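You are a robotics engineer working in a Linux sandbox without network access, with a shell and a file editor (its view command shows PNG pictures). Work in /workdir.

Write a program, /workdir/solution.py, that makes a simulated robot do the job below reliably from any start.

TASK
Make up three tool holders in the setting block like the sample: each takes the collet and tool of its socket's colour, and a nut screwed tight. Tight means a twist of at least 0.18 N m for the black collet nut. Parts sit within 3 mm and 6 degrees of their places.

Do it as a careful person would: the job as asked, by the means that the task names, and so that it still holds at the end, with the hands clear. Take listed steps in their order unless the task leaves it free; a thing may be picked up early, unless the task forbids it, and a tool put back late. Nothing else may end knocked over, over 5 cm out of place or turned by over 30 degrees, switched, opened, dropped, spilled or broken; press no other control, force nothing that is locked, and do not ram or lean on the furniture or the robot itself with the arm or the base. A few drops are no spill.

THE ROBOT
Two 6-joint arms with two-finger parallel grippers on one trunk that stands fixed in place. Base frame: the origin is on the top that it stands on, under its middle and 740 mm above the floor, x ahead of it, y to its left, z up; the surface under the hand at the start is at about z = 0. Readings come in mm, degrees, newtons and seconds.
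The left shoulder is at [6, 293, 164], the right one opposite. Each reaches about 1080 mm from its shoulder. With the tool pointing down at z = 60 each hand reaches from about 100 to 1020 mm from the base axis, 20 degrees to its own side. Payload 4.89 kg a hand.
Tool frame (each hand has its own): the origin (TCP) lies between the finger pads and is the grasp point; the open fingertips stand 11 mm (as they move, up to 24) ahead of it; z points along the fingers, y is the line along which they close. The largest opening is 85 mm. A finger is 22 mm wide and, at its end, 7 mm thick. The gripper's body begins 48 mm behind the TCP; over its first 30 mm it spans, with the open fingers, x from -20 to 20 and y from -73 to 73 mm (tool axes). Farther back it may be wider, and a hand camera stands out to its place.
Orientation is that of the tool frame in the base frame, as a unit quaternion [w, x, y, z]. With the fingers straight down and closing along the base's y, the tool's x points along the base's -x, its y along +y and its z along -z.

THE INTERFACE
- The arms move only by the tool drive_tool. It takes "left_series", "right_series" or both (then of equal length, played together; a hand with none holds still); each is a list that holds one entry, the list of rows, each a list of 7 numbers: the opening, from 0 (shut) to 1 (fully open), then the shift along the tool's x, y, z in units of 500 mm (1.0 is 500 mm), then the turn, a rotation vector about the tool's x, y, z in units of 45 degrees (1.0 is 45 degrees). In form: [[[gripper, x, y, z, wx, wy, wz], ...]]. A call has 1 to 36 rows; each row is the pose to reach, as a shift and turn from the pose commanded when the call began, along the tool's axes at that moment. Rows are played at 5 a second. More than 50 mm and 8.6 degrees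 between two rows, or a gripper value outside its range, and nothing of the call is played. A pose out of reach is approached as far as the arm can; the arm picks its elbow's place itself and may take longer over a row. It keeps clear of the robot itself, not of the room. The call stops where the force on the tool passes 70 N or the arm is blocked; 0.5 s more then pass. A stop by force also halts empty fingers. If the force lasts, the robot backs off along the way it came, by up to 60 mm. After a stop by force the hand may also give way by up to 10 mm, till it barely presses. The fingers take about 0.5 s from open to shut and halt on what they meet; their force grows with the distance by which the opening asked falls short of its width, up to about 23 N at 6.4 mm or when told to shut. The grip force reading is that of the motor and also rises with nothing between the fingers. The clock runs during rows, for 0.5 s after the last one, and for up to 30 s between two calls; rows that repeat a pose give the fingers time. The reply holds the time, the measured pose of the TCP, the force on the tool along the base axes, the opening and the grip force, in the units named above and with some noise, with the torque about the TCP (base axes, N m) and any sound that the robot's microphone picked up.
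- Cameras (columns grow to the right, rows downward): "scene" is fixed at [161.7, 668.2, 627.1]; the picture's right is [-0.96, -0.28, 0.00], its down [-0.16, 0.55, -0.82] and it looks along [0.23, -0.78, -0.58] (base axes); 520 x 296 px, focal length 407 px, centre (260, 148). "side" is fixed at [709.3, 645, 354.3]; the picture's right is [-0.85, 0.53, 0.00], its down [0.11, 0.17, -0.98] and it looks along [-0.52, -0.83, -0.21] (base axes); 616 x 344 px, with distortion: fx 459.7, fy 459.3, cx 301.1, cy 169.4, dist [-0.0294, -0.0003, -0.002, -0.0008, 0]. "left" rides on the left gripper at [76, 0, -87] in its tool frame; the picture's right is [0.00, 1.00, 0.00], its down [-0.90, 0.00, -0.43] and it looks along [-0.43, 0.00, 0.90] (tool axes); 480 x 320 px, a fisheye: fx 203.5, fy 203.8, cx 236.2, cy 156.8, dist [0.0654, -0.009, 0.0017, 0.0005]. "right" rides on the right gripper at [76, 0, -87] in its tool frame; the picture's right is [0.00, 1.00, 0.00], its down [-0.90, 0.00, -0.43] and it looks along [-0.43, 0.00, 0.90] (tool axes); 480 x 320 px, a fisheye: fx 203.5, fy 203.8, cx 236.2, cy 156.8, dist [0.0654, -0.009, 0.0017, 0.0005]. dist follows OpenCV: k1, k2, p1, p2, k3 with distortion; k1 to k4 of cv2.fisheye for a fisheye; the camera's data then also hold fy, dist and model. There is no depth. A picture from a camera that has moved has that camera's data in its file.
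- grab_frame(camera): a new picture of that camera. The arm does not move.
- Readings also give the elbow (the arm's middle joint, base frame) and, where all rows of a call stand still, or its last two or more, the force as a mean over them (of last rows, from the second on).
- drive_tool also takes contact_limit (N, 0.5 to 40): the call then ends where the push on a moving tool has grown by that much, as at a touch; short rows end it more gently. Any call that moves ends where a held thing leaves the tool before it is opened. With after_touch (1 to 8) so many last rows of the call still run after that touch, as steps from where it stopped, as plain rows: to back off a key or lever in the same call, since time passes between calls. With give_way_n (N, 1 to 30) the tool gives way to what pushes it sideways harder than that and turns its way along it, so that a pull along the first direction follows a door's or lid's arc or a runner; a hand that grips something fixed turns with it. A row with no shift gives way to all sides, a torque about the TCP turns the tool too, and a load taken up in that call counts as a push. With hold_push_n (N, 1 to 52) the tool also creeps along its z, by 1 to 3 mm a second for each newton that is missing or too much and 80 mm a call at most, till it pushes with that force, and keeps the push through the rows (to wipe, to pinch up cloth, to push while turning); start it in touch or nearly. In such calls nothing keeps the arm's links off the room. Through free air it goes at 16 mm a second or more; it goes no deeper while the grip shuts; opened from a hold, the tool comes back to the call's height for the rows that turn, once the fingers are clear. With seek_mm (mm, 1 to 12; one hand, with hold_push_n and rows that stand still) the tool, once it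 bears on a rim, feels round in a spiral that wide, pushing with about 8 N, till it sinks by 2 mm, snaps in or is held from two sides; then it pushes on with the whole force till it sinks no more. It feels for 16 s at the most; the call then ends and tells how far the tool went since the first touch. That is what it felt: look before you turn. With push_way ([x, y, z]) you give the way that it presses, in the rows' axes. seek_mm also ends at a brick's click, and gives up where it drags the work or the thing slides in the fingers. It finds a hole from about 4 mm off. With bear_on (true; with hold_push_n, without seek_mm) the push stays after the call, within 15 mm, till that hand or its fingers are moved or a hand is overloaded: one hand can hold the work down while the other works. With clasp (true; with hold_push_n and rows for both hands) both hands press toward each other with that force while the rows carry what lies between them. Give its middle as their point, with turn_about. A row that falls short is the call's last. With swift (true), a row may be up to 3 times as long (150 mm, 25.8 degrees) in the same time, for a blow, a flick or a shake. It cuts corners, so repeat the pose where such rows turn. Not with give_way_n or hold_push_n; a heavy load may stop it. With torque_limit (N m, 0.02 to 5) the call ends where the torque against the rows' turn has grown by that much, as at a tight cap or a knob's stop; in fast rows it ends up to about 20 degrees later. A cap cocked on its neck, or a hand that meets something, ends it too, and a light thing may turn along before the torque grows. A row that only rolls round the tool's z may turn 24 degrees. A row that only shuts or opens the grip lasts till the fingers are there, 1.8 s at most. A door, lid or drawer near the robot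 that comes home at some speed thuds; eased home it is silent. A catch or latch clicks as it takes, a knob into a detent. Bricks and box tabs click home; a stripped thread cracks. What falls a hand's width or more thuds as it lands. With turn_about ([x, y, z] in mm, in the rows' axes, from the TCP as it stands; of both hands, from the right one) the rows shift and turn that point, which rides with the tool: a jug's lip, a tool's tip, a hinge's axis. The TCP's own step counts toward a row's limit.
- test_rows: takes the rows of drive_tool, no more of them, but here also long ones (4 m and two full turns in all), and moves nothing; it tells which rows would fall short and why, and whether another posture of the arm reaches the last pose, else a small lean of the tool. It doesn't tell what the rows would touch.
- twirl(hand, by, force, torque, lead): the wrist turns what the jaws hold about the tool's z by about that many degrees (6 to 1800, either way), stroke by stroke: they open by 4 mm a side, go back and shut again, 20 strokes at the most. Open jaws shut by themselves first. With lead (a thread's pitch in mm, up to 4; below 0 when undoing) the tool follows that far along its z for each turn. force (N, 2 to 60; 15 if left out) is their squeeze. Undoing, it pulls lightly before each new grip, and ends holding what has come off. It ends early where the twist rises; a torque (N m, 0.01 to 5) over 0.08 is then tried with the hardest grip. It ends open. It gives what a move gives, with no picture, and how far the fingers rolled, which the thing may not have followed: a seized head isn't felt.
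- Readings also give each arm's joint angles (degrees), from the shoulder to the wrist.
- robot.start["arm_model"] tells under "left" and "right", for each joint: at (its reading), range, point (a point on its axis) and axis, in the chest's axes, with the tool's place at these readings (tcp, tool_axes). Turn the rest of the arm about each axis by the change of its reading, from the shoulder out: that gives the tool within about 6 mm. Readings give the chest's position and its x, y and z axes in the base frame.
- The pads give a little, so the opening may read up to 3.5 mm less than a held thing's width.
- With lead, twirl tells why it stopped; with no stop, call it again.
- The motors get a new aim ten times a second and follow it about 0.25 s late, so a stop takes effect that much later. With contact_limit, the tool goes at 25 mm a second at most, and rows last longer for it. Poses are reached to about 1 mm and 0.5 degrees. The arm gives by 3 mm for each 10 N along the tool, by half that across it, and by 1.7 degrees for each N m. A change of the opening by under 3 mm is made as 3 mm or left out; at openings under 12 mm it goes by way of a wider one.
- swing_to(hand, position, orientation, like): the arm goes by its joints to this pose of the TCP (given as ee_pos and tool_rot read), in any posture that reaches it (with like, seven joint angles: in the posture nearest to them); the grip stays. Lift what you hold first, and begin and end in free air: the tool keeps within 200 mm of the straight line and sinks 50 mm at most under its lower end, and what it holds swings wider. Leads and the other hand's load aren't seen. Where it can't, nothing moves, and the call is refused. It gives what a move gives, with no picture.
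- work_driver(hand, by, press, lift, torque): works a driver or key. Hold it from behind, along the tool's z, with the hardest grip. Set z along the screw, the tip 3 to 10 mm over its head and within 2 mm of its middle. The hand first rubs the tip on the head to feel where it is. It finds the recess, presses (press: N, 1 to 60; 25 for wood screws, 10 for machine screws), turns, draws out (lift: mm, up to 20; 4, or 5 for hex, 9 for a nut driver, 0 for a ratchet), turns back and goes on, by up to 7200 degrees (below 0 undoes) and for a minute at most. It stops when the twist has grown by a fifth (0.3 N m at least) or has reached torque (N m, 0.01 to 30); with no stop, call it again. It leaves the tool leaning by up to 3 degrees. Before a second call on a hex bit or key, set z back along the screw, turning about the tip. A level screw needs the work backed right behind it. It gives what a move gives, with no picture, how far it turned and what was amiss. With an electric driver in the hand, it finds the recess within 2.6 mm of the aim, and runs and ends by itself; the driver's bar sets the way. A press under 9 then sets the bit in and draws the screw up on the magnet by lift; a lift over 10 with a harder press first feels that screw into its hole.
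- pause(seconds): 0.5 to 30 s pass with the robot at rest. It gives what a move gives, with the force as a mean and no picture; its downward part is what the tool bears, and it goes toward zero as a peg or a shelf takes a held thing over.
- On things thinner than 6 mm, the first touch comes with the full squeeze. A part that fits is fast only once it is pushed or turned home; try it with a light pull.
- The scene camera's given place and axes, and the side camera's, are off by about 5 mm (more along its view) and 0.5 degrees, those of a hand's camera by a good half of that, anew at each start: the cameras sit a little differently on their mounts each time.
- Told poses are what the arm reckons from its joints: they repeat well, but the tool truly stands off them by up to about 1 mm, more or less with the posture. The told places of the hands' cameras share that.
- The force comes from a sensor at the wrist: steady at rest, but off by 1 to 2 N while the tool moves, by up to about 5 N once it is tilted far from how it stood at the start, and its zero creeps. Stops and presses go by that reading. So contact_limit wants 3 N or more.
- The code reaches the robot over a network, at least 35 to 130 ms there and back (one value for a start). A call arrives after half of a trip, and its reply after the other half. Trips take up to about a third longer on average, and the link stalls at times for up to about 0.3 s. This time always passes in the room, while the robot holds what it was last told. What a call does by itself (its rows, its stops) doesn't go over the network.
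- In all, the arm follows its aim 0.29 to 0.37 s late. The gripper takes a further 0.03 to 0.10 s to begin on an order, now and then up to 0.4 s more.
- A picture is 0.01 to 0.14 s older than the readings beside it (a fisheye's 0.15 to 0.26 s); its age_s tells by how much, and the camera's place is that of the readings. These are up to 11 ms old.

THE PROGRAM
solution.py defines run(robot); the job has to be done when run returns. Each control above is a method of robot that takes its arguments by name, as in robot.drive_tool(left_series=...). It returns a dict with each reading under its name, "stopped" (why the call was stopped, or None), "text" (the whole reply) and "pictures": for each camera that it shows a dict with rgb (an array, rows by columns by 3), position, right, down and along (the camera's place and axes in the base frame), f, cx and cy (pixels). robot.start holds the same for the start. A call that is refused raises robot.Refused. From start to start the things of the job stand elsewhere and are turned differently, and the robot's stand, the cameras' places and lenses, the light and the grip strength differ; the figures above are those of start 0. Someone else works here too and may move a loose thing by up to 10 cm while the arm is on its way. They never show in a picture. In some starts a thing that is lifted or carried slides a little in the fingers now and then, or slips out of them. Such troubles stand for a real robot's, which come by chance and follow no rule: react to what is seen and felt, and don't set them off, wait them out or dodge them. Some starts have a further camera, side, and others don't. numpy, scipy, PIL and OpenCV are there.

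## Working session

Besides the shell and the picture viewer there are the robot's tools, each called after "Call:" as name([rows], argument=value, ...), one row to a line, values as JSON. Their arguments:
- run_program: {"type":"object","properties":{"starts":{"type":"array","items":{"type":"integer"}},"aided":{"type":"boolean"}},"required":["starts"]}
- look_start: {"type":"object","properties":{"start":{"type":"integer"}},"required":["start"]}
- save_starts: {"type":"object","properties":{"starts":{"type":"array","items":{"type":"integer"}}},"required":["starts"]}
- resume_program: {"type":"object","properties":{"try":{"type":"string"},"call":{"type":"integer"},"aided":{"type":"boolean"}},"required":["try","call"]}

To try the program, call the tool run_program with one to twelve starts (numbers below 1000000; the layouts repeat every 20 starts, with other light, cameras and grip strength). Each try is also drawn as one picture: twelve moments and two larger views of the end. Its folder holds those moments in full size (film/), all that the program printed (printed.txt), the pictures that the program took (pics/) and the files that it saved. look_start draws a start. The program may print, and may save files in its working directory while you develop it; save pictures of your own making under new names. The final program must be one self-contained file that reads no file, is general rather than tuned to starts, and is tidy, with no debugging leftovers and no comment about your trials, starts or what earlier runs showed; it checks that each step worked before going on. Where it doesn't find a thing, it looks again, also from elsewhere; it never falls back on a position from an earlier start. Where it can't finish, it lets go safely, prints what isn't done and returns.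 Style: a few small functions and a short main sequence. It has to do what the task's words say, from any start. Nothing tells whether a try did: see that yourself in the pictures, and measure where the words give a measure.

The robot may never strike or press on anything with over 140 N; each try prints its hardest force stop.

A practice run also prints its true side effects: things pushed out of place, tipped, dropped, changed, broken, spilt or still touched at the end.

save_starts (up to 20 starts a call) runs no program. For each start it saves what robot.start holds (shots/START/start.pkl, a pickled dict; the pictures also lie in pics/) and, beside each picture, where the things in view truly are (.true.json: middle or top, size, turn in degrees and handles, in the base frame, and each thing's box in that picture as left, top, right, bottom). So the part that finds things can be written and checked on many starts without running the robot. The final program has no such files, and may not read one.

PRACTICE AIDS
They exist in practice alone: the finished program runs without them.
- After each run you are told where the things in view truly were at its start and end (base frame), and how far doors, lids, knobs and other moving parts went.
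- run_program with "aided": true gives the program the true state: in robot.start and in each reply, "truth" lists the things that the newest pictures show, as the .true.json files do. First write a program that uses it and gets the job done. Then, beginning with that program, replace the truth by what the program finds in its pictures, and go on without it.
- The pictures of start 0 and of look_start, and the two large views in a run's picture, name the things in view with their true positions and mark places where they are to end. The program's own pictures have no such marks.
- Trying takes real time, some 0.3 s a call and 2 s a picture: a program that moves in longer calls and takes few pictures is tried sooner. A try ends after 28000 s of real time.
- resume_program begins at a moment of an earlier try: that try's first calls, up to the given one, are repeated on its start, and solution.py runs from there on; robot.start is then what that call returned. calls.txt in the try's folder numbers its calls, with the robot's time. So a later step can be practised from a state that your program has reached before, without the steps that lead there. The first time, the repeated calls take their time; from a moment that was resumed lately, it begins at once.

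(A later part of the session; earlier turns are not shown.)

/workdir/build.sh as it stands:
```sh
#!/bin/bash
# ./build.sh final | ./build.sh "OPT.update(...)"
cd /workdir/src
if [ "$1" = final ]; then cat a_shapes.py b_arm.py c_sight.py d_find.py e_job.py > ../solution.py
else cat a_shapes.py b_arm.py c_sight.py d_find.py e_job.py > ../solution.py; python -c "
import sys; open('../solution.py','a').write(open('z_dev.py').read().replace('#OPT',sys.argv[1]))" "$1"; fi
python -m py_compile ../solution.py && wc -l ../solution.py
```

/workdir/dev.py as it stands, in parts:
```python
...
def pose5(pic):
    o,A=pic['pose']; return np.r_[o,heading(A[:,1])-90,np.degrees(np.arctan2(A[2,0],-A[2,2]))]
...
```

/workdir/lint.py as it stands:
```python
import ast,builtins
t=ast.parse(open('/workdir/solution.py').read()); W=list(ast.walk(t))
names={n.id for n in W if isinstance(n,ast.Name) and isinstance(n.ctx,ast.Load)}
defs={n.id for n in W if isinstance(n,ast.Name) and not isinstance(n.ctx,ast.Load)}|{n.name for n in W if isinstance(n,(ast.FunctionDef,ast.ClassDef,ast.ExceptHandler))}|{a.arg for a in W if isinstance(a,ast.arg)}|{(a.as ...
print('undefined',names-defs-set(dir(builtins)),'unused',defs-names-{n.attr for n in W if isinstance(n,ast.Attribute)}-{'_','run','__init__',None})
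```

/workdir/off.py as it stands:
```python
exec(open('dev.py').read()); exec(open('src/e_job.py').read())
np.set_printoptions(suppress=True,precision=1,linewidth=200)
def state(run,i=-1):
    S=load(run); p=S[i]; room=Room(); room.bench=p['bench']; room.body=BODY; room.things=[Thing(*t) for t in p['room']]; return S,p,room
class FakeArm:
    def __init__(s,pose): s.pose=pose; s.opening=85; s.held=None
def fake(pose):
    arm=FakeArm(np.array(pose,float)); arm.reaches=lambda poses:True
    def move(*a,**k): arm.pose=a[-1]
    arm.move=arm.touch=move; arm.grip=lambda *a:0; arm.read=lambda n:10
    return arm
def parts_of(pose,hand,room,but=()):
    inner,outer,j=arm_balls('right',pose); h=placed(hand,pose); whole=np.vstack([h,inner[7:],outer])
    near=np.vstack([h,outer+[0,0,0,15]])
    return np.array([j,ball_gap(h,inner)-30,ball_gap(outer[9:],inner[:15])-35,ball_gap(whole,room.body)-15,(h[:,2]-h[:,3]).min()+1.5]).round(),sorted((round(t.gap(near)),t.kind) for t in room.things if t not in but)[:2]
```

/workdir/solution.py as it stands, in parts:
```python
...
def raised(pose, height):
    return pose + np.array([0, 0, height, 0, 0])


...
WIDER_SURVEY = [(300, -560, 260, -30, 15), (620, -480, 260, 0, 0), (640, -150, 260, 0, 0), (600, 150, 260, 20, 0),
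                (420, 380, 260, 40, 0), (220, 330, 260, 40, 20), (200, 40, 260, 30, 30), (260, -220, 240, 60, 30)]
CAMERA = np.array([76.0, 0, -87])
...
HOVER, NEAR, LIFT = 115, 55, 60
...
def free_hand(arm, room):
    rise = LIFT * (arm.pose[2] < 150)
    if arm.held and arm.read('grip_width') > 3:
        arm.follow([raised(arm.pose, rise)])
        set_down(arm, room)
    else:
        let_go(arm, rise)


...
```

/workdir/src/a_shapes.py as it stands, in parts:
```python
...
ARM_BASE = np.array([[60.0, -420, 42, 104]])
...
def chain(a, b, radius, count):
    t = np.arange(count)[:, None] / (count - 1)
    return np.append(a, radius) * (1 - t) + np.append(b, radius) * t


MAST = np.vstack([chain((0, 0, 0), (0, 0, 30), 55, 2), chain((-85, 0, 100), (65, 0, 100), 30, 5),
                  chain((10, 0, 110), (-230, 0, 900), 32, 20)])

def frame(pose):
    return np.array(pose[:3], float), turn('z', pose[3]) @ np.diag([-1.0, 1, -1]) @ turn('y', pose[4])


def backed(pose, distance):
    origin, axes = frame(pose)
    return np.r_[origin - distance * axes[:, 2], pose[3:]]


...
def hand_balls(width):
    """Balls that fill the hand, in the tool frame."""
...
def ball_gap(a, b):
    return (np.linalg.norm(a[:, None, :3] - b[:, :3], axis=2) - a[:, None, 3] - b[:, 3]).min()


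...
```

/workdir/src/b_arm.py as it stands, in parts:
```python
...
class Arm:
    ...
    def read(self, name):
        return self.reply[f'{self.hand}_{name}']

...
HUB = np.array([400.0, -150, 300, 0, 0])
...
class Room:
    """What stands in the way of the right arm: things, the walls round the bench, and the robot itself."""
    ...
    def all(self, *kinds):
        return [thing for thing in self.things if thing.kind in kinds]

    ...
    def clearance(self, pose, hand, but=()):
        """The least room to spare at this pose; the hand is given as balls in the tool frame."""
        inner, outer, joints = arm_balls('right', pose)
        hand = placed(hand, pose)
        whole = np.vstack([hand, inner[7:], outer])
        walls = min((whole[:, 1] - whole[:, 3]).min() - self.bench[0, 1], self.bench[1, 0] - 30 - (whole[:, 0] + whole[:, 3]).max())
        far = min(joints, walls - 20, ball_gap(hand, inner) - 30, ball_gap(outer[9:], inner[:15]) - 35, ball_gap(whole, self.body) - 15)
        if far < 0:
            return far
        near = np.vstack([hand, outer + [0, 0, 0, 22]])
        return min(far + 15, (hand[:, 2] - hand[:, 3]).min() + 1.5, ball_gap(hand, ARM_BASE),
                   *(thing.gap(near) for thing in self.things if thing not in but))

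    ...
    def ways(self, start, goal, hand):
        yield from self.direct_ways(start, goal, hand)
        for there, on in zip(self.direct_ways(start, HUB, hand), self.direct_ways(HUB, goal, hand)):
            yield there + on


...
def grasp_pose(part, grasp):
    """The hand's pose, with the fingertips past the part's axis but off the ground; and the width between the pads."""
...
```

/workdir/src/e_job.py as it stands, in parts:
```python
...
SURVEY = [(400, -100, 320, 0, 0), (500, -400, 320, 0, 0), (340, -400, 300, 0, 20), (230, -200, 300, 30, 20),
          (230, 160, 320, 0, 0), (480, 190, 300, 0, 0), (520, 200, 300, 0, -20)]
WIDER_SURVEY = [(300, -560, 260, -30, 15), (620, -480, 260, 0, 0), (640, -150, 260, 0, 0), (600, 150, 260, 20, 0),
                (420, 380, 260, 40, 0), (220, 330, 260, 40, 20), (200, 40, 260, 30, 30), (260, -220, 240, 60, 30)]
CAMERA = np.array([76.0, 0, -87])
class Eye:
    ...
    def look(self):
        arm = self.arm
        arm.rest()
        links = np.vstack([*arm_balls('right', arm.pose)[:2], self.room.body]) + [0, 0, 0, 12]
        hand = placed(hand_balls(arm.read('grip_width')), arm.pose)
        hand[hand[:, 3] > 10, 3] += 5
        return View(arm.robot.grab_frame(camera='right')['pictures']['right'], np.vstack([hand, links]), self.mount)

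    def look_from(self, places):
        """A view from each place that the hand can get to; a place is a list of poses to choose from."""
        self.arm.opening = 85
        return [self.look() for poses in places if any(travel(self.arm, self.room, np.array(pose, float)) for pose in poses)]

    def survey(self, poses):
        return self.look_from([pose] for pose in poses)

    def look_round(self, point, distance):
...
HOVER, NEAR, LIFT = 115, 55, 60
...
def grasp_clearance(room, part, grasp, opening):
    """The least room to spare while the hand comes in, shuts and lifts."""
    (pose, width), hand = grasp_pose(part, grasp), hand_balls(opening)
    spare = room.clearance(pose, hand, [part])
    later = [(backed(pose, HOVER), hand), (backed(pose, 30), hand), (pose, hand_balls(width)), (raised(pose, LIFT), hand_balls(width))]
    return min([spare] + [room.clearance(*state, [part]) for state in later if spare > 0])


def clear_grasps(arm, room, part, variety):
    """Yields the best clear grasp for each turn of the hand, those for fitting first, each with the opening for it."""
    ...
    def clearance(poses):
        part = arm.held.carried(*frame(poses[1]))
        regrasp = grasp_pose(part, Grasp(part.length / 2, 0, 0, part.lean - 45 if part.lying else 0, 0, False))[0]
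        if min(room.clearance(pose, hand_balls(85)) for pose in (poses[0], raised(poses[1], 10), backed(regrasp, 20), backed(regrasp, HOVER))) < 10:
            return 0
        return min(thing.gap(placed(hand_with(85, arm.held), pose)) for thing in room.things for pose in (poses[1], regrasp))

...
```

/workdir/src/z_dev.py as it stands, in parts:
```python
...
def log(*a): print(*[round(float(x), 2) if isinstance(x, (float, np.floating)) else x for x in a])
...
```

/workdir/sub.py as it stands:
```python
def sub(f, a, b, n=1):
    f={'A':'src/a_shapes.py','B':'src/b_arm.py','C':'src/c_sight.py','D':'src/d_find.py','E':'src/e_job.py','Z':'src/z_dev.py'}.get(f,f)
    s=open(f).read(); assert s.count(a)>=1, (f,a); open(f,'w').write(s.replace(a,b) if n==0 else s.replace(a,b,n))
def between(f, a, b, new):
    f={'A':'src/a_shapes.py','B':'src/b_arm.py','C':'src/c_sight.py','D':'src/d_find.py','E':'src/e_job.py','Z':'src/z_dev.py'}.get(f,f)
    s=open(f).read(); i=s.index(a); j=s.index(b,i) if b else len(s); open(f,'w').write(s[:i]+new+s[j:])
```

View /workdir/v/a.png

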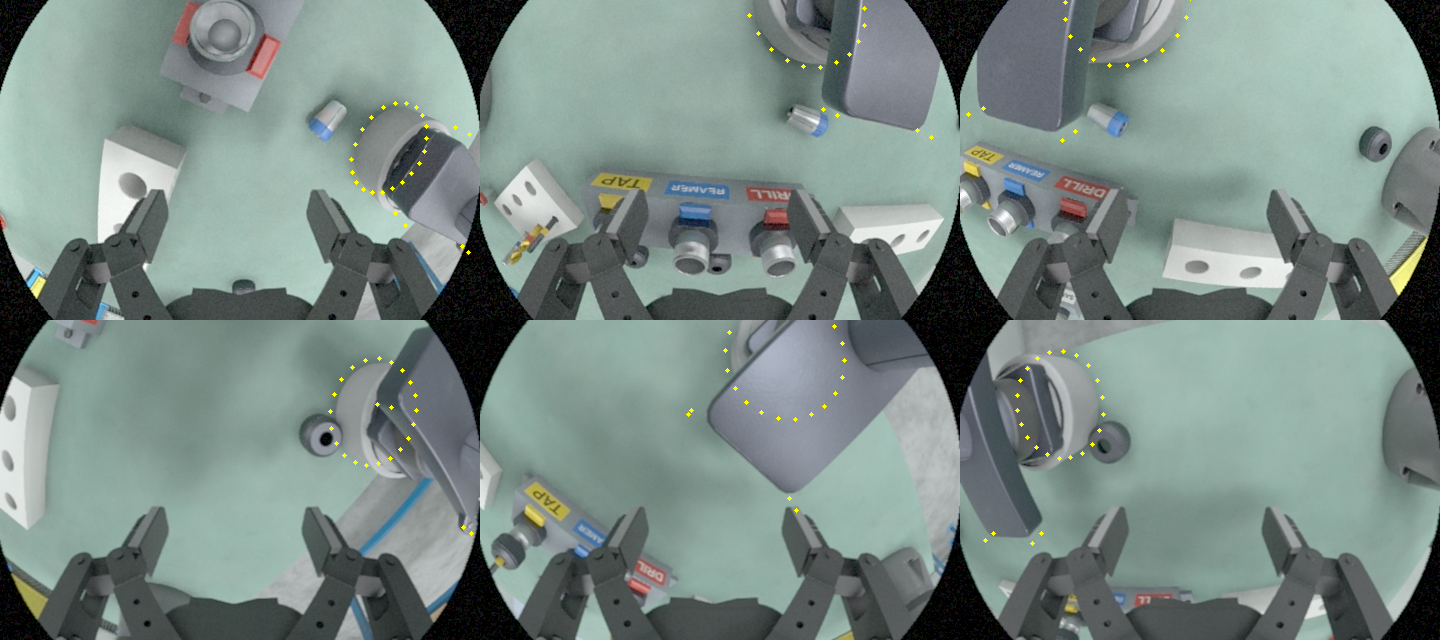

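```bash
cd /workdir && cp -r src old/c8 && python - <<'E'
exec(open('sub.py').read())
sub('A','''MAST = np.vstack([chain((0, 0, 0), (0, 0, 30), 55, 2), chain((-85, 0, 100), (65, 0, 100), 30, 5),
                  chain((10, 0, 110), (-230, 0, 900), 32, 20)])''',
'''MAST = np.vstack([chain((0, 0, 0), (0, 0, 30), 53, 3), chain((10, 0, 110), (-230, 0, 900), 32, 20),
                  *(chain((-90, y, 98), (61, y, 98), 18, 11) for y in (-12, 12))])''')
sub('B','''        whole = np.vstack([hand, inner[7:], outer])
''','''        links = np.vstack([inner[7:], outer])
        whole = np.vstack([hand, links])
''')
sub('B',"ball_gap(whole, self.body) - 15)","ball_gap(links, self.body) - 15)")
sub('B',"ball_gap(hand, ARM_BASE),\n","ball_gap(hand, ARM_BASE), ball_gap(hand, self.body) - 3,\n")
sub('E','''        return self.look_from([pose] for pose in poses)
''','''        """A view from each pose, or from beside it where a wall is in the way."""
        hand, shifts = hand_balls(85), [(0, 0), (0, 60), (-60, 0), (0, 120)]
        choices = ([np.add(pose, [*shift, 0, 0, 0]) for shift in shifts] for pose in poses)
        return self.look_from((pose for pose in poses if self.room.clearance(pose, hand) > 0) for poses in choices)
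''')
E
cat > q45.py <<'E'
exec(open('off.py').read())
for run,i,kind in (('028_start396',141,'collet'),('028_start389',153,'nut')):
    S,p,room=state(run,i); part=min(room.all(kind),key=lambda t:np.linalg.norm(t.foot))
    if kind=='nut': part.foot=np.array([44.5,54.7,0]); part.axes=np.eye(3)
    arm=fake(pose5(p))
    for g,o in itertools.islice(clear_grasps(arm,room,part,1),5):
        pose=grasp_pose(part,g)[0]; print(run,np.array(g,float),o,pose,round(grasp_clearance(room,part,g,o)),bool(next(room.ways(arm.pose,backed(pose,HOVER),hand_balls(o)),None)))
B=[]
for d in sorted(glob.glob('runs/02[0-8]_*')):
    try: l=[l for l in open(d+'/log.txt') if l.startswith('FIX')][0]
    except Exception: continue
    B.append((int(d.split('start')[1])%20,[round(float(x)) for x in l.split('[')[2].split(']')[0].split()]))
for L,b in sorted(dict(B).items()):
    room=Room(); room.bench=np.array(b).reshape(2,2); room.body=BODY
    print(L,b,[round(room.clearance(np.array(q,float),hand_balls(85))) for q in SURVEY+WIDER_SURVEY])
E
python q45.py
```

```text
028_start396 [28.   3.5  0.  38.   0.   1. ] 40.00000000000001 [104.4  32.7  27.4  77.   38. ] 4 True
028_start396 [28.   3.5  0.  31.   0.   1. ] 40.000000000000014 [103.9  30.6  28.8  77.   31. ] 5 True
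028_start396 [28.   4.6  0.  53.   0.   1. ] 40.000000000000014 [105.   35.5  24.3  77.   53. ] 3 True
028_start396 [28.   3.5  0.  45.   0.   1. ] 40.000000000000014 [104.8  34.5  25.8  77.   45. ] 3 True
028_start396 [20.  5.  0. 45.  0.  0.] 40.000000000000014 [102.8  25.7  25.8  77.   45. ] 3 True
028_start389 [17.   5.2 60.  30.  -5.   1. ] 54.32206480588517 [51.1 66.2 29.9 60.  30. ] 7 True
028_start389 [17.   5.2 45.  30.  -5.   1. ] 54.39999999999999 [53.9 64.1 29.9 45.  30. ] 6 True
028_start389 [17.   3.5 60.  45.   0.   1. ] 54.32206480588517 [51.4 66.7 30.8 60.  45. ] 5 True
028_start389 [ 17.    5.2 225.  -30.    5.    1. ] 54.4 [ 53.9  64.1  29.9 225.  -30. ] 6 True
028_start389 [17.   3.5 45.  45.   0.   1. ] 54.39999999999999 [54.3 64.5 30.8 45.  45. ] 3 True
0 [-38, -815, 822, 467] [148, 160, 157, 170, 114, 77, 106, 152, 98, 78, 56, -43, -15, 154, 145]
1 [-139, -581, 730, 717] [103, 23, 29, 56, 114, 77, 106, -79, -61, -29, 29, -43, -15, 154, 75]
2 [-41, -767, 824, 522] [148, 160, 157, 170, 114, 77, 106, 122, 100, 80, 56, -43, -15, 154, 145]
3 [-46, -780, 826, 529] [148, 160, 157, 170, 114, 77, 106, 135, 102, 82, 56, -43, -15, 154, 145]
4 [-91, -828, 774, 468] [148, 160, 157, 170, 114, 77, 106, 152, 50, 30, 56, -43, -15, 154, 145]
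5 [-51, -777, 811, 517] [148, 160, 157, 170, 114, 77, 106, 132, 87, 67, 56, -43, -15, 154, 145]
6 [-36, -671, 828, 615] [148, 113, 119, 146, 114, 77, 106, 26, 44, 84, 56, -43, -15, 154, 145]
7 [-47, -778, 819, 519] [148, 160, 157, 170, 114, 77, 106, 133, 95, 75, 56, -43, -15, 154, 145]
8 [-42, -825, 822, 471] [148, 160, 157, 170, 114, 77, 106, 152, 98, 78, 56, -43, -15, 154, 145]
9 [-42, -678, 826, 619] [148, 120, 126, 153, 114, 77, 106, 33, 51, 82, 56, -43, -15, 154, 145]
10 [-46, -782, 814, 513] [148, 160, 157, 170, 114, 77, 106, 137, 90, 70, 56, -43, -15, 154, 145]
11 [-44, -826, 819, 471] [148, 160, 157, 170, 114, 77, 106, 152, 95, 75, 56, -43, -15, 154, 145]
12 [-56, -785, 823, 531] [148, 160, 157, 170, 114, 77, 106, 140, 99, 79, 56, -43, -15, 154, 145]
13 [-43, -770, 818, 518] [148, 160, 157, 170, 114, 77, 106, 125, 94, 74, 56, -43, -15, 154, 145]
14 [-91, -780, 769, 512] [148, 160, 157, 170, 114, 77, 106, 135, 45, 25, 56, -43, -15, 154, 145]
15 [-39, -674, 823, 613] [148, 116, 122, 149, 114, 77, 106, 29, 47, 79, 56, -43, -15, 154, 145]
16 [-138, -721, 726, 568] [148, 122, 157, 170, 114, 77, 106, 76, -13, -33, 25, -43, -15, 154, 145]
17 [-39, -717, 824, 567] [148, 159, 157, 170, 114, 77, 106, 72, 90, 80, 56, -43, -15, 154, 145]
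18 [-40, -722, 820, 566] [148, 160, 157, 170, 114, 77, 106, 77, 95, 76, 56, -43, -15, 154, 145]
19 [-40, -766, 822, 521] [148, 160, 157, 170, 114, 77, 106, 121, 98, 78, 56, -43, -15, 154, 145]
```

```bash
cd /workdir && cat > q46.py <<'E'
exec(open('off.py').read())
room=Room(); room.bench=np.array([[-139,-581],[730,717.]]); room.body=BODY
for q in [(420,380,260,40,0),(220,330,260,40,20),(400,300,260,40,0),(400,300,260,60,0),(400,310,260,60,-20),(380,300,260,80,0),(240,290,260,40,20),(250,300,260,60,0),(250,300,260,90,0),(250,300,260,120,-15),(230,290,280,110,0)]:
    q=np.array(q,float); o,A=frame(q); cam=o+A@CAMERA; look=A@[-.43,0,.9]
    print(q,round(room.clearance(q,hand_balls(85))),parts_of(q,hand_balls(85),room)[0],'looks at',cam-look*cam[2]/look[2],bool(next(room.ways(HUB,q,hand_balls(85)),None)))
E
python q46.py
```

```text
[420. 380. 260.  40.   0.] -43 [-43. 296. 263.  77. 250.] looks at [488.8 437.7   0. ] True
[220. 330. 260.  40.  20.] -15 [-15. 249. 245.  24. 248.] looks at [215.4 326.1   0. ] True
[400. 300. 260.  40.   0.] 46 [ 31. 324. 240. 113. 250.] looks at [468.8 357.7   0. ] True
[400. 300. 260.  60.   0.] 46 [ 31. 323. 240. 113. 250.] looks at [444.9 377.8   0. ] True
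[400. 310. 260.  60. -20.] 129 [114. 360. 244. 124. 248.] looks at [510.3 501.    0. ] True
[380. 300. 260.  80.   0.] 54 [ 39. 331. 240. 108. 250.] looks at [395.6 388.4   0. ] True
[240. 290. 260.  40.  20.] 29 [ 14. 269. 243.  67. 248.] looks at [235.4 286.1   0. ] True
[250. 300. 260.  60.   0.] 91 [ 78. 337. 240.  79. 250.] looks at [294.9 377.8   0. ] True
[250. 300. 260.  90.   0.] 86 [ 78. 344. 240.  74. 250.] looks at [250.  389.8   0. ] True
[250. 300. 260. 120. -15.] 109 [101. 364. 241.  97. 248.] looks at [159.3 457.2   0. ] True
[230. 290. 280. 110.   0.] 83 [ 81. 354. 240.  71. 270.] looks at [196.  383.4   0. ] True
```

```bash
cd /workdir && python - <<'E'
exec(open('sub.py').read())
sub('E',"(420, 380, 260, 40, 0), (220, 330, 260, 40, 20),","(400, 310, 260, 60, -20), (250, 300, 260, 90, 0),")
sub('E','''    rise = LIFT * (arm.pose[2] < 150)
''','''    """Lifts a low hand as far as the walls allow, and puts down what it holds."""
    bare, hand = replace(room, things=[]), hand_balls(arm.opening)
    rise = max(rise * (arm.pose[2] < 150 and bare.clearance(raised(arm.pose, rise), hand) > 0) for rise in (15, 30, 45, LIFT))
''')
E
python lint.py; grep -n "OPT.update" runs/028_start381/solution.py; ./build.sh "OPT.update(twirl=False, drop=0.45, drop_kinds=('collet','tap','reamer','drill','nut'))"
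```

```text
undefined set() unused {'__getattr__'}
1281:OPT.update(twirl=False, drop=0.45, drop_kinds=('collet','tap','reamer','drill','nut'), tilt=(0,25))
1383 ../solution.py
```

```bash
cd /workdir && ./build.sh "OPT.update(twirl=False, drop=0.45, drop_kinds=('collet','tap','reamer','drill','nut'), tilt=(0,25))"
```

```text
1383 ../solution.py
```

Call:
run_program(starts=[381,391,396,389,421,430,431,432,434,435,437,438], aided=true)

```text
start 381: the program ran to its end; ended at 1603 s after 1266 calls; force stops 0; side effects: none; picture: runs/029_start381/film.png
truly, at the start (base frame, mm): tool holder middle [342.0, 381.0, 37.0], turned 148.0 degrees; red collet middle [56.0, -284.0, 17.0], turned 79.0 degrees; red-banded drill middle [272.0, -228.0, 48.0], turned -106.0 degrees; tool holder middle [268.0, 194.0, 37.0], turned -83.0 degrees; blue collet middle [129.0, -84.0, 17.0], turned 179.0 degrees; blue-banded reamer middle [259.0, -276.0, 45.0], turned -106.0 degrees; tool holder middle [346.0, 80.0, 37.0], turned 46.0 degrees; yellow collet middle [440.0, -126.0, 17.0], turned 142.0 degrees; yellow-banded tap middle [286.0, -180.0, 42.0], turned -106.0 degrees; black collet nut middle [337.0, 279.0, 12.0], turned -82.0 degrees; black collet nut middle [151.0, 296.0, 12.0], turned 132.0 degrees; black collet nut middle [312.0, -16.0, 12.0], turned 21.0 degrees; lid middle [560.0, 570.0, 153.0], turned -90.0 degrees; penetrating oil can middle [560.0, 570.0, 81.0], turned -90.0 degrees; finished sample chuck middle [470.0, 70.0, 82.0], turned -90.0 degrees; holder rack middle [230.0, 340.0, 20.0], turned -90.0 degrees
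truly, at the end (base frame, mm): tool holder middle [200.0, 142.0, 45.0], turned -90.0 degrees; red collet middle [65.0, -241.0, 17.0], turned -101.0 degrees; red-banded drill middle [394.0, -260.0, 6.0], turned 150.0 degrees; tool holder middle [200.0, 70.0, 45.0], turned -90.0 degrees; blue collet middle [199.0, 70.0, 77.0], turned -167.0 degrees; blue-banded reamer middle [259.0, -276.0, 45.0], turned -106.0 degrees; tool holder middle [200.0, -2.0, 45.0], turned 90.0 degrees; yellow collet middle [199.0, -2.0, 77.0], turned 156.0 degrees; yellow-banded tap middle [390.0, -185.0, 4.0], turned -150.0 degrees; black collet nut middle [337.0, 279.0, 12.0], turned -82.0 degrees; black collet nut middle [151.0, 296.0, 12.0], turned 132.0 degrees; black collet nut middle [312.0, -16.0, 12.0], turned 21.0 degrees; holder rack middle [230.0, 340.0, 20.0], turned -90.0 degrees; finished sample chuck middle [470.0, 70.0, 82.0], turned -90.0 degrees; tool stand middle [248.0, -221.0, 11.0], turned -106.0 degrees
16 retries Not done, as the collet could not be fitted. Still to fit or tighten: yellow tap, nut, blue reamer, nut, red c  drift 2.5 real 2657

start 391: the program ran to its end; ended at 1172 s after 847 calls; force stops 0; side effects: none; picture: runs/029_start391/film.png
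truly, at the start (base frame, mm): tool holder middle [139.0, 108.0, 37.0], turned 57.0 degrees; red collet middle [210.0, -380.0, 17.0], turned -1.0 degrees; red-banded drill middle [338.0, -468.0, 48.0], turned -78.0 degrees; tool holder middle [238.0, -169.0, 37.0], turned 70.0 degrees; blue collet middle [400.0, -348.0, 17.0], turned 116.0 degrees; blue-banded reamer middle [348.0, -517.0, 45.0], turned -78.0 degrees; tool holder middle [441.0, -9.0, 37.0], turned -153.0 degrees; yellow collet middle [220.0, -109.0, 17.0], turned 39.0 degrees; yellow-banded tap middle [328.0, -419.0, 42.0], turned -78.0 degrees; black collet nut middle [442.0, -91.0, 12.0], turned -70.0 degrees; black collet nut middle [374.0, -169.0, 12.0], turned 105.0 degrees; black collet nut middle [449.0, -159.0, 12.0], turned 171.0 degrees; finished sample chuck middle [570.0, -180.0, 82.0], turned -90.0 degrees; holder rack middle [330.0, 90.0, 20.0], turned -90.0 degrees; lid middle [660.0, 320.0, 153.0], turned -90.0 degrees; tool stand middle [314.0, -473.0, 11.0], turned -78.0 degrees
truly, at the end (base frame, mm): tool holder middle [300.0, -108.0, 45.0], turned 91.0 degrees; red collet middle [301.0, -108.0, 77.0], turned 138.0 degrees; red-banded drill middle [301.0, -108.0, 104.0], turned 74.0 degrees; tool holder middle [300.0, -252.0, 45.0], turned 90.0 degrees; blue collet middle [300.0, -179.0, 77.0], turned 152.0 degrees; blue-banded reamer middle [300.0, -179.0, 101.0], turned 137.0 degrees; tool holder middle [300.0, -180.0, 45.0], turned -88.0 degrees; yellow collet middle [300.0, -251.0, 77.0], turned -3.0 degrees; yellow-banded tap middle [300.0, -251.0, 98.0], turned -41.0 degrees; black collet nut middle [300.0, -180.0, 90.0], turned -69.0 degrees; black collet nut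 middle [300.0, -252.0, 90.0], turned 90.0 degrees; black collet nut middle [300.0, -108.0, 90.0], turned 15.0 degrees; holder rack middle [330.0, 90.0, 20.0], turned -90.0 degrees; finished sample chuck middle [570.0, -180.0, 82.0], turned -90.0 degrees; tool stand middle [314.0, -473.0, 11.0], turned -79.0 degrees
7 retries All three tool holders are made up and tight.  drift 2.4 real 2092

start 396: the program ran to its end; ended at 879 s after 639 calls; force stops 0; side effects: none; picture: runs/029_start396/film.png
truly, at the start (base frame, mm): tool holder middle [345.0, 226.0, 37.0], turned -89.0 degrees; red collet middle [241.0, -434.0, 17.0], turned -174.0 degrees; red-banded drill middle [268.0, -305.0, 48.0], turned -57.0 degrees; tool holder middle [149.0, -22.0, 37.0], turned -88.0 degrees; blue collet middle [21.0, -313.0, 17.0], turned -65.0 degrees; blue-banded reamer middle [295.0, -347.0, 45.0], turned -57.0 degrees; tool holder middle [396.0, 71.0, 37.0], turned -170.0 degrees; yellow collet middle [407.0, -76.0, 10.0], turned -130.0 degrees; yellow-banded tap middle [241.0, -263.0, 42.0], turned -57.0 degrees; black collet nut middle [48.0, 279.0, 12.0], turned 148.0 degrees; black collet nut middle [297.0, -162.0, 12.0], turned 87.0 degrees; black collet nut middle [289.0, -52.0, 12.0], turned -97.0 degrees; lid middle [560.0, 420.0, 153.0], turned -90.0 degrees; penetrating oil can middle [560.0, 420.0, 81.0], turned -90.0 degrees; finished sample chuck middle [470.0, -80.0, 82.0], turned -90.0 degrees
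truly, at the end (base frame, mm): tool holder middle [200.0, -8.0, 45.0], turned -90.0 degrees; red collet middle [201.0, -8.0, 77.0], turned -76.0 degrees; red-banded drill middle [201.0, -8.0, 104.0], turned 13.0 degrees; tool holder middle [200.0, -152.0, 45.0], turned -89.0 degrees; blue collet middle [201.0, -80.0, 77.0], turned 59.0 degrees; blue-banded reamer middle [200.0, -80.0, 101.0], turned 1.0 degrees; tool holder middle [200.0, -80.0, 45.0], turned -90.0 degrees; yellow collet middle [200.0, -152.0, 77.0], turned 136.0 degrees; yellow-banded tap middle [201.0, -152.0, 98.0], turned 39.0 degrees; black collet nut middle [200.0, -8.0, 90.0], turned 105.0 degrees; black collet nut middle [200.0, -152.0, 90.0], turned 103.0 degrees; black collet nut middle [200.0, -80.0, 90.0], turned -96.0 degrees; holder rack middle [230.0, 190.0, 20.0], turned -90.0 degrees; finished sample chuck middle [470.0, -80.0, 82.0], turned -90.0 degrees; tool stand middle [247.0, -318.0, 11.0], turned -57.0 degrees
4 retries All three tool holders are made up and tight.  drift 1.9 real 1730

start 389: the program ran to its end; ended at 690 s after 499 calls; force stops 0; side effects: none; picture: runs/029_start389/film.png
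truly, at the start (base frame, mm): tool holder middle [448.0, -23.0, 37.0], turned -50.0 degrees; red collet middle [440.0, -139.0, 17.0], turned 87.0 degrees; red-banded drill middle [377.0, -288.0, 48.0], turned -99.0 degrees; tool holder middle [376.0, 48.0, 37.0], turned 122.0 degrees; blue collet middle [446.0, -92.0, 17.0], turned 81.0 degrees; blue-banded reamer middle [369.0, -337.0, 45.0], turned -99.0 degrees; tool holder middle [202.0, 6.0, 37.0], turned -51.0 degrees; yellow collet middle [107.0, -290.0, 17.0], turned -141.0 degrees; yellow-banded tap middle [385.0, -239.0, 42.0], turned -99.0 degrees; black collet nut middle [558.0, 106.0, 12.0], turned -131.0 degrees; black collet nut middle [156.0, 84.0, 12.0], turned -24.0 degrees; black collet nut middle [374.0, -132.0, 12.0], turned 137.0 degrees; lid middle [660.0, 470.0, 153.0], turned -90.0 degrees; penetrating oil can middle [660.0, 470.0, 81.0], turned -90.0 degrees; finished sample chuck middle [570.0, -30.0, 82.0], turned -90.0 degrees; tool stand middle [352.0, -284.0, 11.0], turned -99.0 degrees
truly, at the end (base frame, mm): tool holder middle [300.0, 42.0, 45.0], turned -89.0 degrees; red collet middle [300.0, 41.0, 77.0], turned 120.0 degrees; red-banded drill middle [301.0, 41.0, 104.0], turned -57.0 degrees; tool holder middle [300.0, -30.0, 45.0], turned -90.0 degrees; blue collet middle [300.0, -31.0, 77.0], turned 96.0 degrees; blue-banded reamer middle [300.0, -31.0, 101.0], turned -53.0 degrees; tool holder middle [300.0, -102.0, 45.0], turned -89.0 degrees; yellow collet middle [300.0, -103.0, 77.0], turned 121.0 degrees; yellow-banded tap middle [300.0, -103.0, 98.0], turned -69.0 degrees; black collet nut middle [300.0, -30.0, 90.0], turned -131.0 degrees; black collet nut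 middle [300.0, 42.0, 90.0], turned -45.0 degrees; black collet nut middle [300.0, -102.0, 90.0], turned 152.0 degrees; holder rack middle [330.0, 240.0, 20.0], turned -90.0 degrees; finished sample chuck middle [570.0, -30.0, 82.0], turned -90.0 degrees; tool stand middle [352.0, -284.0, 11.0], turned -99.0 degrees
3 retries All three tool holders are made up and tight.  drift 2.3 real 1373

start 421: the program ran to its end; ended at 735 s after 510 calls; force stops 0; side effects: none; picture: runs/029_start421/film.png
truly, at the start (base frame, mm): tool holder middle [342.0, 381.0, 37.0], turned 148.0 degrees; red collet middle [56.0, -284.0, 17.0], turned 79.0 degrees; red-banded drill middle [272.0, -228.0, 48.0], turned -106.0 degrees; tool holder middle [268.0, 194.0, 37.0], turned -83.0 degrees; blue collet middle [129.0, -84.0, 17.0], turned 179.0 degrees; blue-banded reamer middle [259.0, -276.0, 45.0], turned -106.0 degrees; tool holder middle [346.0, 80.0, 37.0], turned 46.0 degrees; yellow collet middle [440.0, -126.0, 17.0], turned 142.0 degrees; yellow-banded tap middle [286.0, -180.0, 42.0], turned -106.0 degrees; black collet nut middle [337.0, 279.0, 12.0], turned -82.0 degrees; black collet nut middle [151.0, 296.0, 12.0], turned 132.0 degrees; black collet nut middle [312.0, -16.0, 12.0], turned 21.0 degrees; lid middle [560.0, 570.0, 153.0], turned -90.0 degrees; finished sample chuck middle [470.0, 70.0, 82.0], turned -90.0 degrees; penetrating oil can middle [560.0, 570.0, 81.0], turned -90.0 degrees; holder rack middle [230.0, 340.0, 20.0], turned -90.0 degrees
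truly, at the end (base frame, mm): tool holder middle [200.0, 142.0, 45.0], turned -88.0 degrees; red collet middle [200.0, 142.0, 77.0], turned 92.0 degrees; red-banded drill middle [201.0, 142.0, 104.0], turned -58.0 degrees; tool holder middle [200.0, 70.0, 45.0], turned -89.0 degrees; blue collet middle [201.0, 70.0, 77.0], turned -179.0 degrees; blue-banded reamer middle [201.0, 70.0, 101.0], turned -44.0 degrees; tool holder middle [200.0, -2.0, 45.0], turned 90.0 degrees; yellow collet middle [200.0, -1.0, 77.0], turned 177.0 degrees; yellow-banded tap middle [200.0, -1.0, 98.0], turned -76.0 degrees; black collet nut middle [200.0, 70.0, 90.0], turned -78.0 degrees; black collet nut middle [200.0, 142.0, 90.0], turned -44.0 degrees; black collet nut middle [200.0, -2.0, 90.0], turned 37.0 degrees; holder rack middle [230.0, 340.0, 20.0], turned -90.0 degrees; finished sample chuck middle [470.0, 70.0, 82.0], turned -90.0 degrees; tool stand middle [248.0, -221.0, 11.0], turned -106.0 degrees
4 retries All three tool holders are made up and tight.  drift 2.2 real 1490

start 430: the program ran to its end; ended at 665 s after 513 calls; force stops 0; side effects: none; picture: runs/029_start430/film.png
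truly, at the start (base frame, mm): tool holder middle [163.0, -66.0, 37.0], turned 13.0 degrees; red collet middle [383.0, -335.0, 17.0], turned 14.0 degrees; red-banded drill middle [297.0, -431.0, 48.0], turned -105.0 degrees; tool holder middle [528.0, 171.0, 37.0], turned -132.0 degrees; blue collet middle [452.0, -278.0, 17.0], turned -109.0 degrees; blue-banded reamer middle [284.0, -480.0, 45.0], turned -105.0 degrees; tool holder middle [169.0, 299.0, 37.0], turned -41.0 degrees; yellow collet middle [440.0, -89.0, 17.0], turned -77.0 degrees; yellow-banded tap middle [310.0, -383.0, 42.0], turned -105.0 degrees; black collet nut middle [232.0, -62.0, 12.0], turned -70.0 degrees; black collet nut middle [186.0, -213.0, 12.0], turned -45.0 degrees; black collet nut middle [531.0, -23.0, 12.0], turned -36.0 degrees; lid middle [660.0, 370.0, 153.0], turned -90.0 degrees; finished sample chuck middle [570.0, -130.0, 82.0], turned -90.0 degrees; penetrating oil can middle [660.0, 370.0, 81.0], turned -90.0 degrees; holder rack middle [330.0, 140.0, 20.0], turned -90.0 degrees
truly, at the end (base frame, mm): tool holder middle [300.0, -202.0, 45.0], turned 91.0 degrees; red collet middle [299.0, -59.0, 77.0], turned 58.0 degrees; red-banded drill middle [299.0, -59.0, 104.0], turned 0.0 degrees; tool holder middle [300.0, -130.0, 45.0], turned -89.0 degrees; blue collet middle [300.0, -131.0, 77.0], turned -59.0 degrees; blue-banded reamer middle [300.0, -131.0, 101.0], turned -29.0 degrees; tool holder middle [300.0, -58.0, 45.0], turned -90.0 degrees; yellow collet middle [301.0, -202.0, 77.0], turned -91.0 degrees; yellow-banded tap middle [301.0, -202.0, 98.0], turned -60.0 degrees; black collet nut middle [300.0, -130.0, 90.0], turned -85.0 degrees; black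 collet nut middle [300.0, -202.0, 90.0], turned -45.0 degrees; black collet nut middle [300.0, -58.0, 90.0], turned -21.0 degrees; holder rack middle [330.0, 140.0, 20.0], turned -90.0 degrees; finished sample chuck middle [570.0, -130.0, 82.0], turned -90.0 degrees; tool stand middle [273.0, -425.0, 11.0], turned -105.0 degrees
4 retries All three tool holders are made up and tight.  drift 2.9 real 1318

start 431: the program ran to its end; ended at 1103 s after 814 calls; force stops 0; side effects: none; picture: runs/029_start431/film.png
truly, at the start (base frame, mm): tool holder middle [139.0, 108.0, 37.0], turned 57.0 degrees; red collet middle [210.0, -380.0, 17.0], turned -1.0 degrees; red-banded drill middle [338.0, -468.0, 48.0], turned -78.0 degrees; tool holder middle [238.0, -169.0, 37.0], turned 70.0 degrees; blue collet middle [400.0, -349.0, 17.0], turned 116.0 degrees; blue-banded reamer middle [348.0, -517.0, 45.0], turned -78.0 degrees; tool holder middle [441.0, -9.0, 37.0], turned -153.0 degrees; yellow collet middle [220.0, -109.0, 17.0], turned 39.0 degrees; yellow-banded tap middle [328.0, -419.0, 42.0], turned -78.0 degrees; black collet nut middle [442.0, -91.0, 12.0], turned -70.0 degrees; black collet nut middle [373.0, -169.0, 12.0], turned 105.0 degrees; black collet nut middle [449.0, -160.0, 12.0], turned 171.0 degrees; lid middle [660.0, 320.0, 153.0], turned -90.0 degrees; penetrating oil can middle [660.0, 320.0, 81.0], turned -90.0 degrees; holder rack middle [330.0, 90.0, 20.0], turned -90.0 degrees; finished sample chuck middle [570.0, -180.0, 82.0], turned -90.0 degrees
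truly, at the end (base frame, mm): tool holder middle [300.0, -109.0, 45.0], turned 91.0 degrees; red collet middle [300.0, -109.0, 77.0], turned 60.0 degrees; red-banded drill middle [300.0, -109.0, 104.0], turned 76.0 degrees; tool holder middle [300.0, -252.0, 45.0], turned 91.0 degrees; blue collet middle [300.0, -179.0, 77.0], turned 149.0 degrees; blue-banded reamer middle [301.0, -179.0, 101.0], turned -107.0 degrees; tool holder middle [300.0, -180.0, 45.0], turned -90.0 degrees; yellow collet middle [300.0, -253.0, 77.0], turned -45.0 degrees; yellow-banded tap middle [301.0, -253.0, 98.0], turned 175.0 degrees; black collet nut middle [300.0, -109.0, 90.0], turned 150.0 degrees; black collet nut middle [300.0, -252.0, 90.0], turned 90.0 degrees; black collet nut middle [300.0, -180.0, 90.0], turned 172.0 degrees; holder rack middle [330.0, 90.0, 20.0], turned -90.0 degrees; finished sample chuck middle [570.0, -180.0, 82.0], turned -90.0 degrees; tool stand middle [314.0, -474.0, 11.0], turned -78.0 degrees
6 retries All three tool holders are made up and tight.  drift 2.7 real 1949

start 432: the program ran to its end; ended at 1068 s after 816 calls; force stops 0; side effects: none; picture: runs/029_start432/film.png
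truly, at the start (base frame, mm): tool holder middle [460.0, -143.0, 37.0], turned -174.0 degrees; red collet middle [418.0, -468.0, 17.0], turned 116.0 degrees; red-banded drill middle [257.0, -387.0, 48.0], turned -60.0 degrees; tool holder middle [257.0, 69.0, 37.0], turned 74.0 degrees; blue collet middle [413.0, -398.0, 17.0], turned 105.0 degrees; blue-banded reamer middle [282.0, -431.0, 45.0], turned -60.0 degrees; tool holder middle [434.0, 21.0, 37.0], turned -44.0 degrees; yellow collet middle [509.0, -295.0, 17.0], turned 52.0 degrees; yellow-banded tap middle [232.0, -344.0, 42.0], turned -60.0 degrees; black collet nut middle [444.0, 117.0, 12.0], turned -131.0 degrees; black collet nut middle [201.0, -72.0, 12.0], turned -59.0 degrees; black collet nut middle [183.0, -193.0, 12.0], turned 103.0 degrees; finished sample chuck middle [570.0, -130.0, 82.0], turned -90.0 degrees; lid middle [660.0, 370.0, 153.0], turned -90.0 degrees; penetrating oil can middle [660.0, 370.0, 81.0], turned -90.0 degrees; holder rack middle [330.0, 140.0, 20.0], turned -90.0 degrees
truly, at the end (base frame, mm): tool holder middle [300.0, -202.0, 45.0], turned -91.0 degrees; red collet middle [299.0, -59.0, 77.0], turned -177.0 degrees; red-banded drill middle [299.0, -59.0, 104.0], turned 6.0 degrees; tool holder middle [300.0, -58.0, 45.0], turned 90.0 degrees; blue collet middle [300.0, -131.0, 77.0], turned 148.0 degrees; blue-banded reamer middle [300.0, -131.0, 101.0], turned -92.0 degrees; tool holder middle [300.0, -130.0, 45.0], turned -92.0 degrees; yellow collet middle [300.0, -203.0, 77.0], turned 86.0 degrees; yellow-banded tap middle [300.0, -203.0, 98.0], turned -94.0 degrees; black collet nut middle [300.0, -58.0, 90.0], turned 90.0 degrees; black collet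 nut middle [300.0, -130.0, 90.0], turned -82.0 degrees; black collet nut middle [300.0, -202.0, 90.0], turned 89.0 degrees; holder rack middle [330.0, 140.0, 20.0], turned -90.0 degrees; finished sample chuck middle [570.0, -130.0, 82.0], turned -90.0 degrees; tool stand middle [235.0, -400.0, 11.0], turned -60.0 degrees
9 retries All three tool holders are made up and tight.  drift 2.9 real 1902

start 434: the program ran to its end; ended at 504 s after 357 calls; force stops 0; side effects: none; picture: runs/029_start434/film.png
truly, at the start (base frame, mm): tool holder middle [512.0, 76.0, 37.0], turned -9.0 degrees; red collet middle [405.0, -214.0, 17.0], turned -119.0 degrees; red-banded drill middle [334.0, -362.0, 48.0], turned -85.0 degrees; tool holder middle [405.0, 197.0, 37.0], turned -165.0 degrees; blue collet middle [167.0, -162.0, 17.0], turned 149.0 degrees; blue-banded reamer middle [338.0, -411.0, 45.0], turned -85.0 degrees; tool holder middle [177.0, 255.0, 37.0], turned 149.0 degrees; yellow collet middle [383.0, -140.0, 17.0], turned -48.0 degrees; yellow-banded tap middle [329.0, -312.0, 42.0], turned -85.0 degrees; black collet nut middle [160.0, -85.0, 12.0], turned -37.0 degrees; black collet nut middle [339.0, -197.0, 12.0], turned 119.0 degrees; black collet nut middle [346.0, -2.0, 12.0], turned -176.0 degrees; lid middle [610.0, 370.0, 153.0], turned -90.0 degrees; finished sample chuck middle [520.0, -130.0, 82.0], turned -90.0 degrees; penetrating oil can middle [610.0, 370.0, 81.0], turned -90.0 degrees; holder rack middle [280.0, 140.0, 20.0], turned -90.0 degrees
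truly, at the end (base frame, mm): tool holder middle [250.0, -202.0, 45.0], turned 90.0 degrees; red collet middle [250.0, -57.0, 77.0], turned -90.0 degrees; red-banded drill middle [250.0, -57.0, 104.0], turned -26.0 degrees; tool holder middle [250.0, -130.0, 45.0], turned -91.0 degrees; blue collet middle [250.0, -129.0, 77.0], turned 148.0 degrees; blue-banded reamer middle [250.0, -129.0, 101.0], turned -25.0 degrees; tool holder middle [250.0, -58.0, 45.0], turned 90.0 degrees; yellow collet middle [251.0, -202.0, 77.0], turned 0.0 degrees; yellow-banded tap middle [251.0, -202.0, 98.0], turned -46.0 degrees; black collet nut middle [250.0, -130.0, 90.0], turned -52.0 degrees; black collet nut middle [250.0, -202.0, 90.0], turned 119.0 degrees; black collet nut middle [250.0, -58.0, 90.0], turned -176.0 degrees; holder rack middle [280.0, 140.0, 20.0], turned -90.0 degrees; finished sample chuck middle [520.0, -130.0, 82.0], turned -90.0 degrees; tool stand middle [308.0, -364.0, 11.0], turned -85.0 degrees
1 retries All three tool holders are made up and tight.  drift 3.1 real 1140

start 435: the program ran to its end; ended at 1541 s after 1161 calls; force stops 0; side effects: none; picture: runs/029_start435/film.png
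truly, at the start (base frame, mm): tool holder middle [398.0, 141.0, 37.0], turned 89.0 degrees; red collet middle [360.0, -121.0, 17.0], turned 144.0 degrees; red-banded drill middle [261.0, -297.0, 48.0], turned -119.0 degrees; tool holder middle [550.0, 128.0, 37.0], turned -142.0 degrees; blue collet middle [349.0, -221.0, 17.0], turned 17.0 degrees; blue-banded reamer middle [237.0, -341.0, 45.0], turned -119.0 degrees; tool holder middle [449.0, -77.0, 37.0], turned -93.0 degrees; yellow collet middle [528.0, -187.0, 17.0], turned -106.0 degrees; yellow-banded tap middle [285.0, -253.0, 42.0], turned -119.0 degrees; black collet nut middle [531.0, 273.0, 12.0], turned 165.0 degrees; black collet nut middle [470.0, -303.0, 12.0], turned 165.0 degrees; black collet nut middle [372.0, -293.0, 12.0], turned 44.0 degrees; lid middle [660.0, 470.0, 153.0], turned -90.0 degrees; finished sample chuck middle [570.0, -30.0, 82.0], turned -90.0 degrees; penetrating oil can middle [660.0, 470.0, 81.0], turned -90.0 degrees; holder rack middle [330.0, 240.0, 20.0], turned -90.0 degrees
truly, at the end (base frame, mm): tool holder middle [300.0, -30.0, 45.0], turned 90.0 degrees; red collet middle [300.0, 42.0, 77.0], turned -30.0 degrees; red-banded drill middle [300.0, 42.0, 104.0], turned 104.0 degrees; tool holder middle [300.0, 41.0, 45.0], turned -90.0 degrees; blue collet middle [300.0, -30.0, 77.0], turned 64.0 degrees; blue-banded reamer middle [300.0, -29.0, 101.0], turned -120.0 degrees; tool holder middle [300.0, -102.0, 45.0], turned -91.0 degrees; yellow collet middle [301.0, -101.0, 77.0], turned 149.0 degrees; yellow-banded tap middle [301.0, -101.0, 98.0], turned -92.0 degrees; black collet nut middle [300.0, -30.0, 90.0], turned 165.0 degrees; black collet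 nut middle [300.0, 42.0, 90.0], turned 120.0 degrees; black collet nut middle [300.0, -102.0, 90.0], turned 75.0 degrees; holder rack middle [330.0, 240.0, 20.0], turned -90.0 degrees; finished sample chuck middle [570.0, -30.0, 82.0], turned -90.0 degrees; tool stand middle [239.0, -285.0, 11.0], turned -119.0 degrees
11 retries All three tool holders are made up and tight.  drift 3.2 real 2603

start 437: the program ran to its end; ended at 1218 s after 963 calls; force stops 0; side effects: none; picture: runs/029_start437/film.png
truly, at the start (base frame, mm): tool holder middle [214.0, 207.0, 37.0], turned -102.0 degrees; red collet middle [546.0, -319.0, 17.0], turned -34.0 degrees; red-banded drill middle [368.0, -375.0, 48.0], turned -88.0 degrees; tool holder middle [203.0, -48.0, 37.0], turned -63.0 degrees; blue collet middle [162.0, -311.0, 17.0], turned -21.0 degrees; blue-banded reamer middle [370.0, -425.0, 45.0], turned -88.0 degrees; tool holder middle [414.0, 181.0, 37.0], turned 56.0 degrees; yellow collet middle [443.0, -191.0, 17.0], turned 122.0 degrees; yellow-banded tap middle [365.0, -325.0, 42.0], turned -88.0 degrees; black collet nut middle [377.0, 10.0, 12.0], turned 4.0 degrees; black collet nut middle [319.0, -253.0, 12.0], turned 165.0 degrees; black collet nut middle [436.0, -78.0, 12.0], turned 47.0 degrees; lid middle [660.0, 420.0, 153.0], turned -90.0 degrees; penetrating oil can middle [660.0, 420.0, 81.0], turned -90.0 degrees; finished sample chuck middle [570.0, -80.0, 82.0], turned -90.0 degrees; holder rack middle [330.0, 190.0, 20.0], turned -90.0 degrees
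truly, at the end (base frame, mm): tool holder middle [300.0, -8.0, 45.0], turned -90.0 degrees; red collet middle [300.0, -7.0, 77.0], turned 16.0 degrees; red-banded drill middle [300.0, -7.0, 104.0], turned 16.0 degrees; tool holder middle [300.0, -152.0, 45.0], turned -89.0 degrees; blue collet middle [300.0, -79.0, 77.0], turned 146.0 degrees; blue-banded reamer middle [300.0, -79.0, 101.0], turned 78.0 degrees; tool holder middle [300.0, -80.0, 45.0], turned 91.0 degrees; yellow collet middle [301.0, -152.0, 77.0], turned 151.0 degrees; yellow-banded tap middle [301.0, -152.0, 98.0], turned -60.0 degrees; black collet nut middle [300.0, -8.0, 90.0], turned -121.0 degrees; black collet nut middle [300.0, -152.0, 90.0], turned -179.0 degrees; black collet nut middle [300.0, -80.0, 90.0], turned 71.0 degrees; holder rack middle [330.0, 190.0, 20.0], turned -90.0 degrees; finished sample chuck middle [570.0, -80.0, 82.0], turned -90.0 degrees; tool stand middle [343.0, -376.0, 11.0], turned -87.0 degrees
9 retries All three tool holders are made up and tight.  drift 2.3 real 2180

start 438: the program ran to its end; ended at 948 s after 681 calls; force stops 0; side effects: none; picture: runs/029_start438/film.png
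truly, at the start (base frame, mm): tool holder middle [448.0, 319.0, 37.0], turned 81.0 degrees; red collet middle [91.0, -266.0, 17.0], turned -5.0 degrees; red-banded drill middle [435.0, -349.0, 48.0], turned -91.0 degrees; tool holder middle [177.0, -54.0, 37.0], turned 58.0 degrees; blue collet middle [434.0, -230.0, 17.0], turned 140.0 degrees; blue-banded reamer middle [434.0, -399.0, 45.0], turned -91.0 degrees; tool holder middle [251.0, 151.0, 37.0], turned 12.0 degrees; yellow collet middle [297.0, -284.0, 17.0], turned -147.0 degrees; yellow-banded tap middle [435.0, -299.0, 42.0], turned -91.0 degrees; black collet nut middle [176.0, 28.0, 12.0], turned -20.0 degrees; black collet nut middle [531.0, 184.0, 12.0], turned -111.0 degrees; black collet nut middle [404.0, -42.0, 12.0], turned 25.0 degrees; finished sample chuck middle [570.0, -80.0, 82.0], turned -90.0 degrees; lid middle [660.0, 420.0, 153.0], turned -90.0 degrees; penetrating oil can middle [660.0, 420.0, 81.0], turned -90.0 degrees; holder rack middle [330.0, 190.0, 20.0], turned -90.0 degrees
truly, at the end (base frame, mm): tool holder middle [300.0, -9.0, 45.0], turned 90.0 degrees; red collet middle [301.0, -9.0, 77.0], turned -17.0 degrees; red-banded drill middle [301.0, -9.0, 104.0], turned -43.0 degrees; tool holder middle [300.0, -152.0, 45.0], turned 90.0 degrees; blue collet middle [300.0, -81.0, 77.0], turned 167.0 degrees; blue-banded reamer middle [300.0, -81.0, 101.0], turned 7.0 degrees; tool holder middle [300.0, -81.0, 45.0], turned -89.0 degrees; yellow collet middle [300.0, -152.0, 77.0], turned 61.0 degrees; yellow-banded tap middle [300.0, -153.0, 98.0], turned 104.0 degrees; black collet nut middle [300.0, -81.0, 90.0], turned -49.0 degrees; black collet nut middle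 [300.0, -9.0, 90.0], turned 44.0 degrees; black collet nut middle [300.0, -152.0, 90.0], turned 27.0 degrees; holder rack middle [330.0, 190.0, 20.0], turned -90.0 degrees; finished sample chuck middle [570.0, -80.0, 82.0], turned -90.0 degrees; tool stand middle [410.0, -349.0, 11.0], turned -91.0 degrees
5 retries All three tool holders are made up and tight.  drift 3.3 real 1814
```

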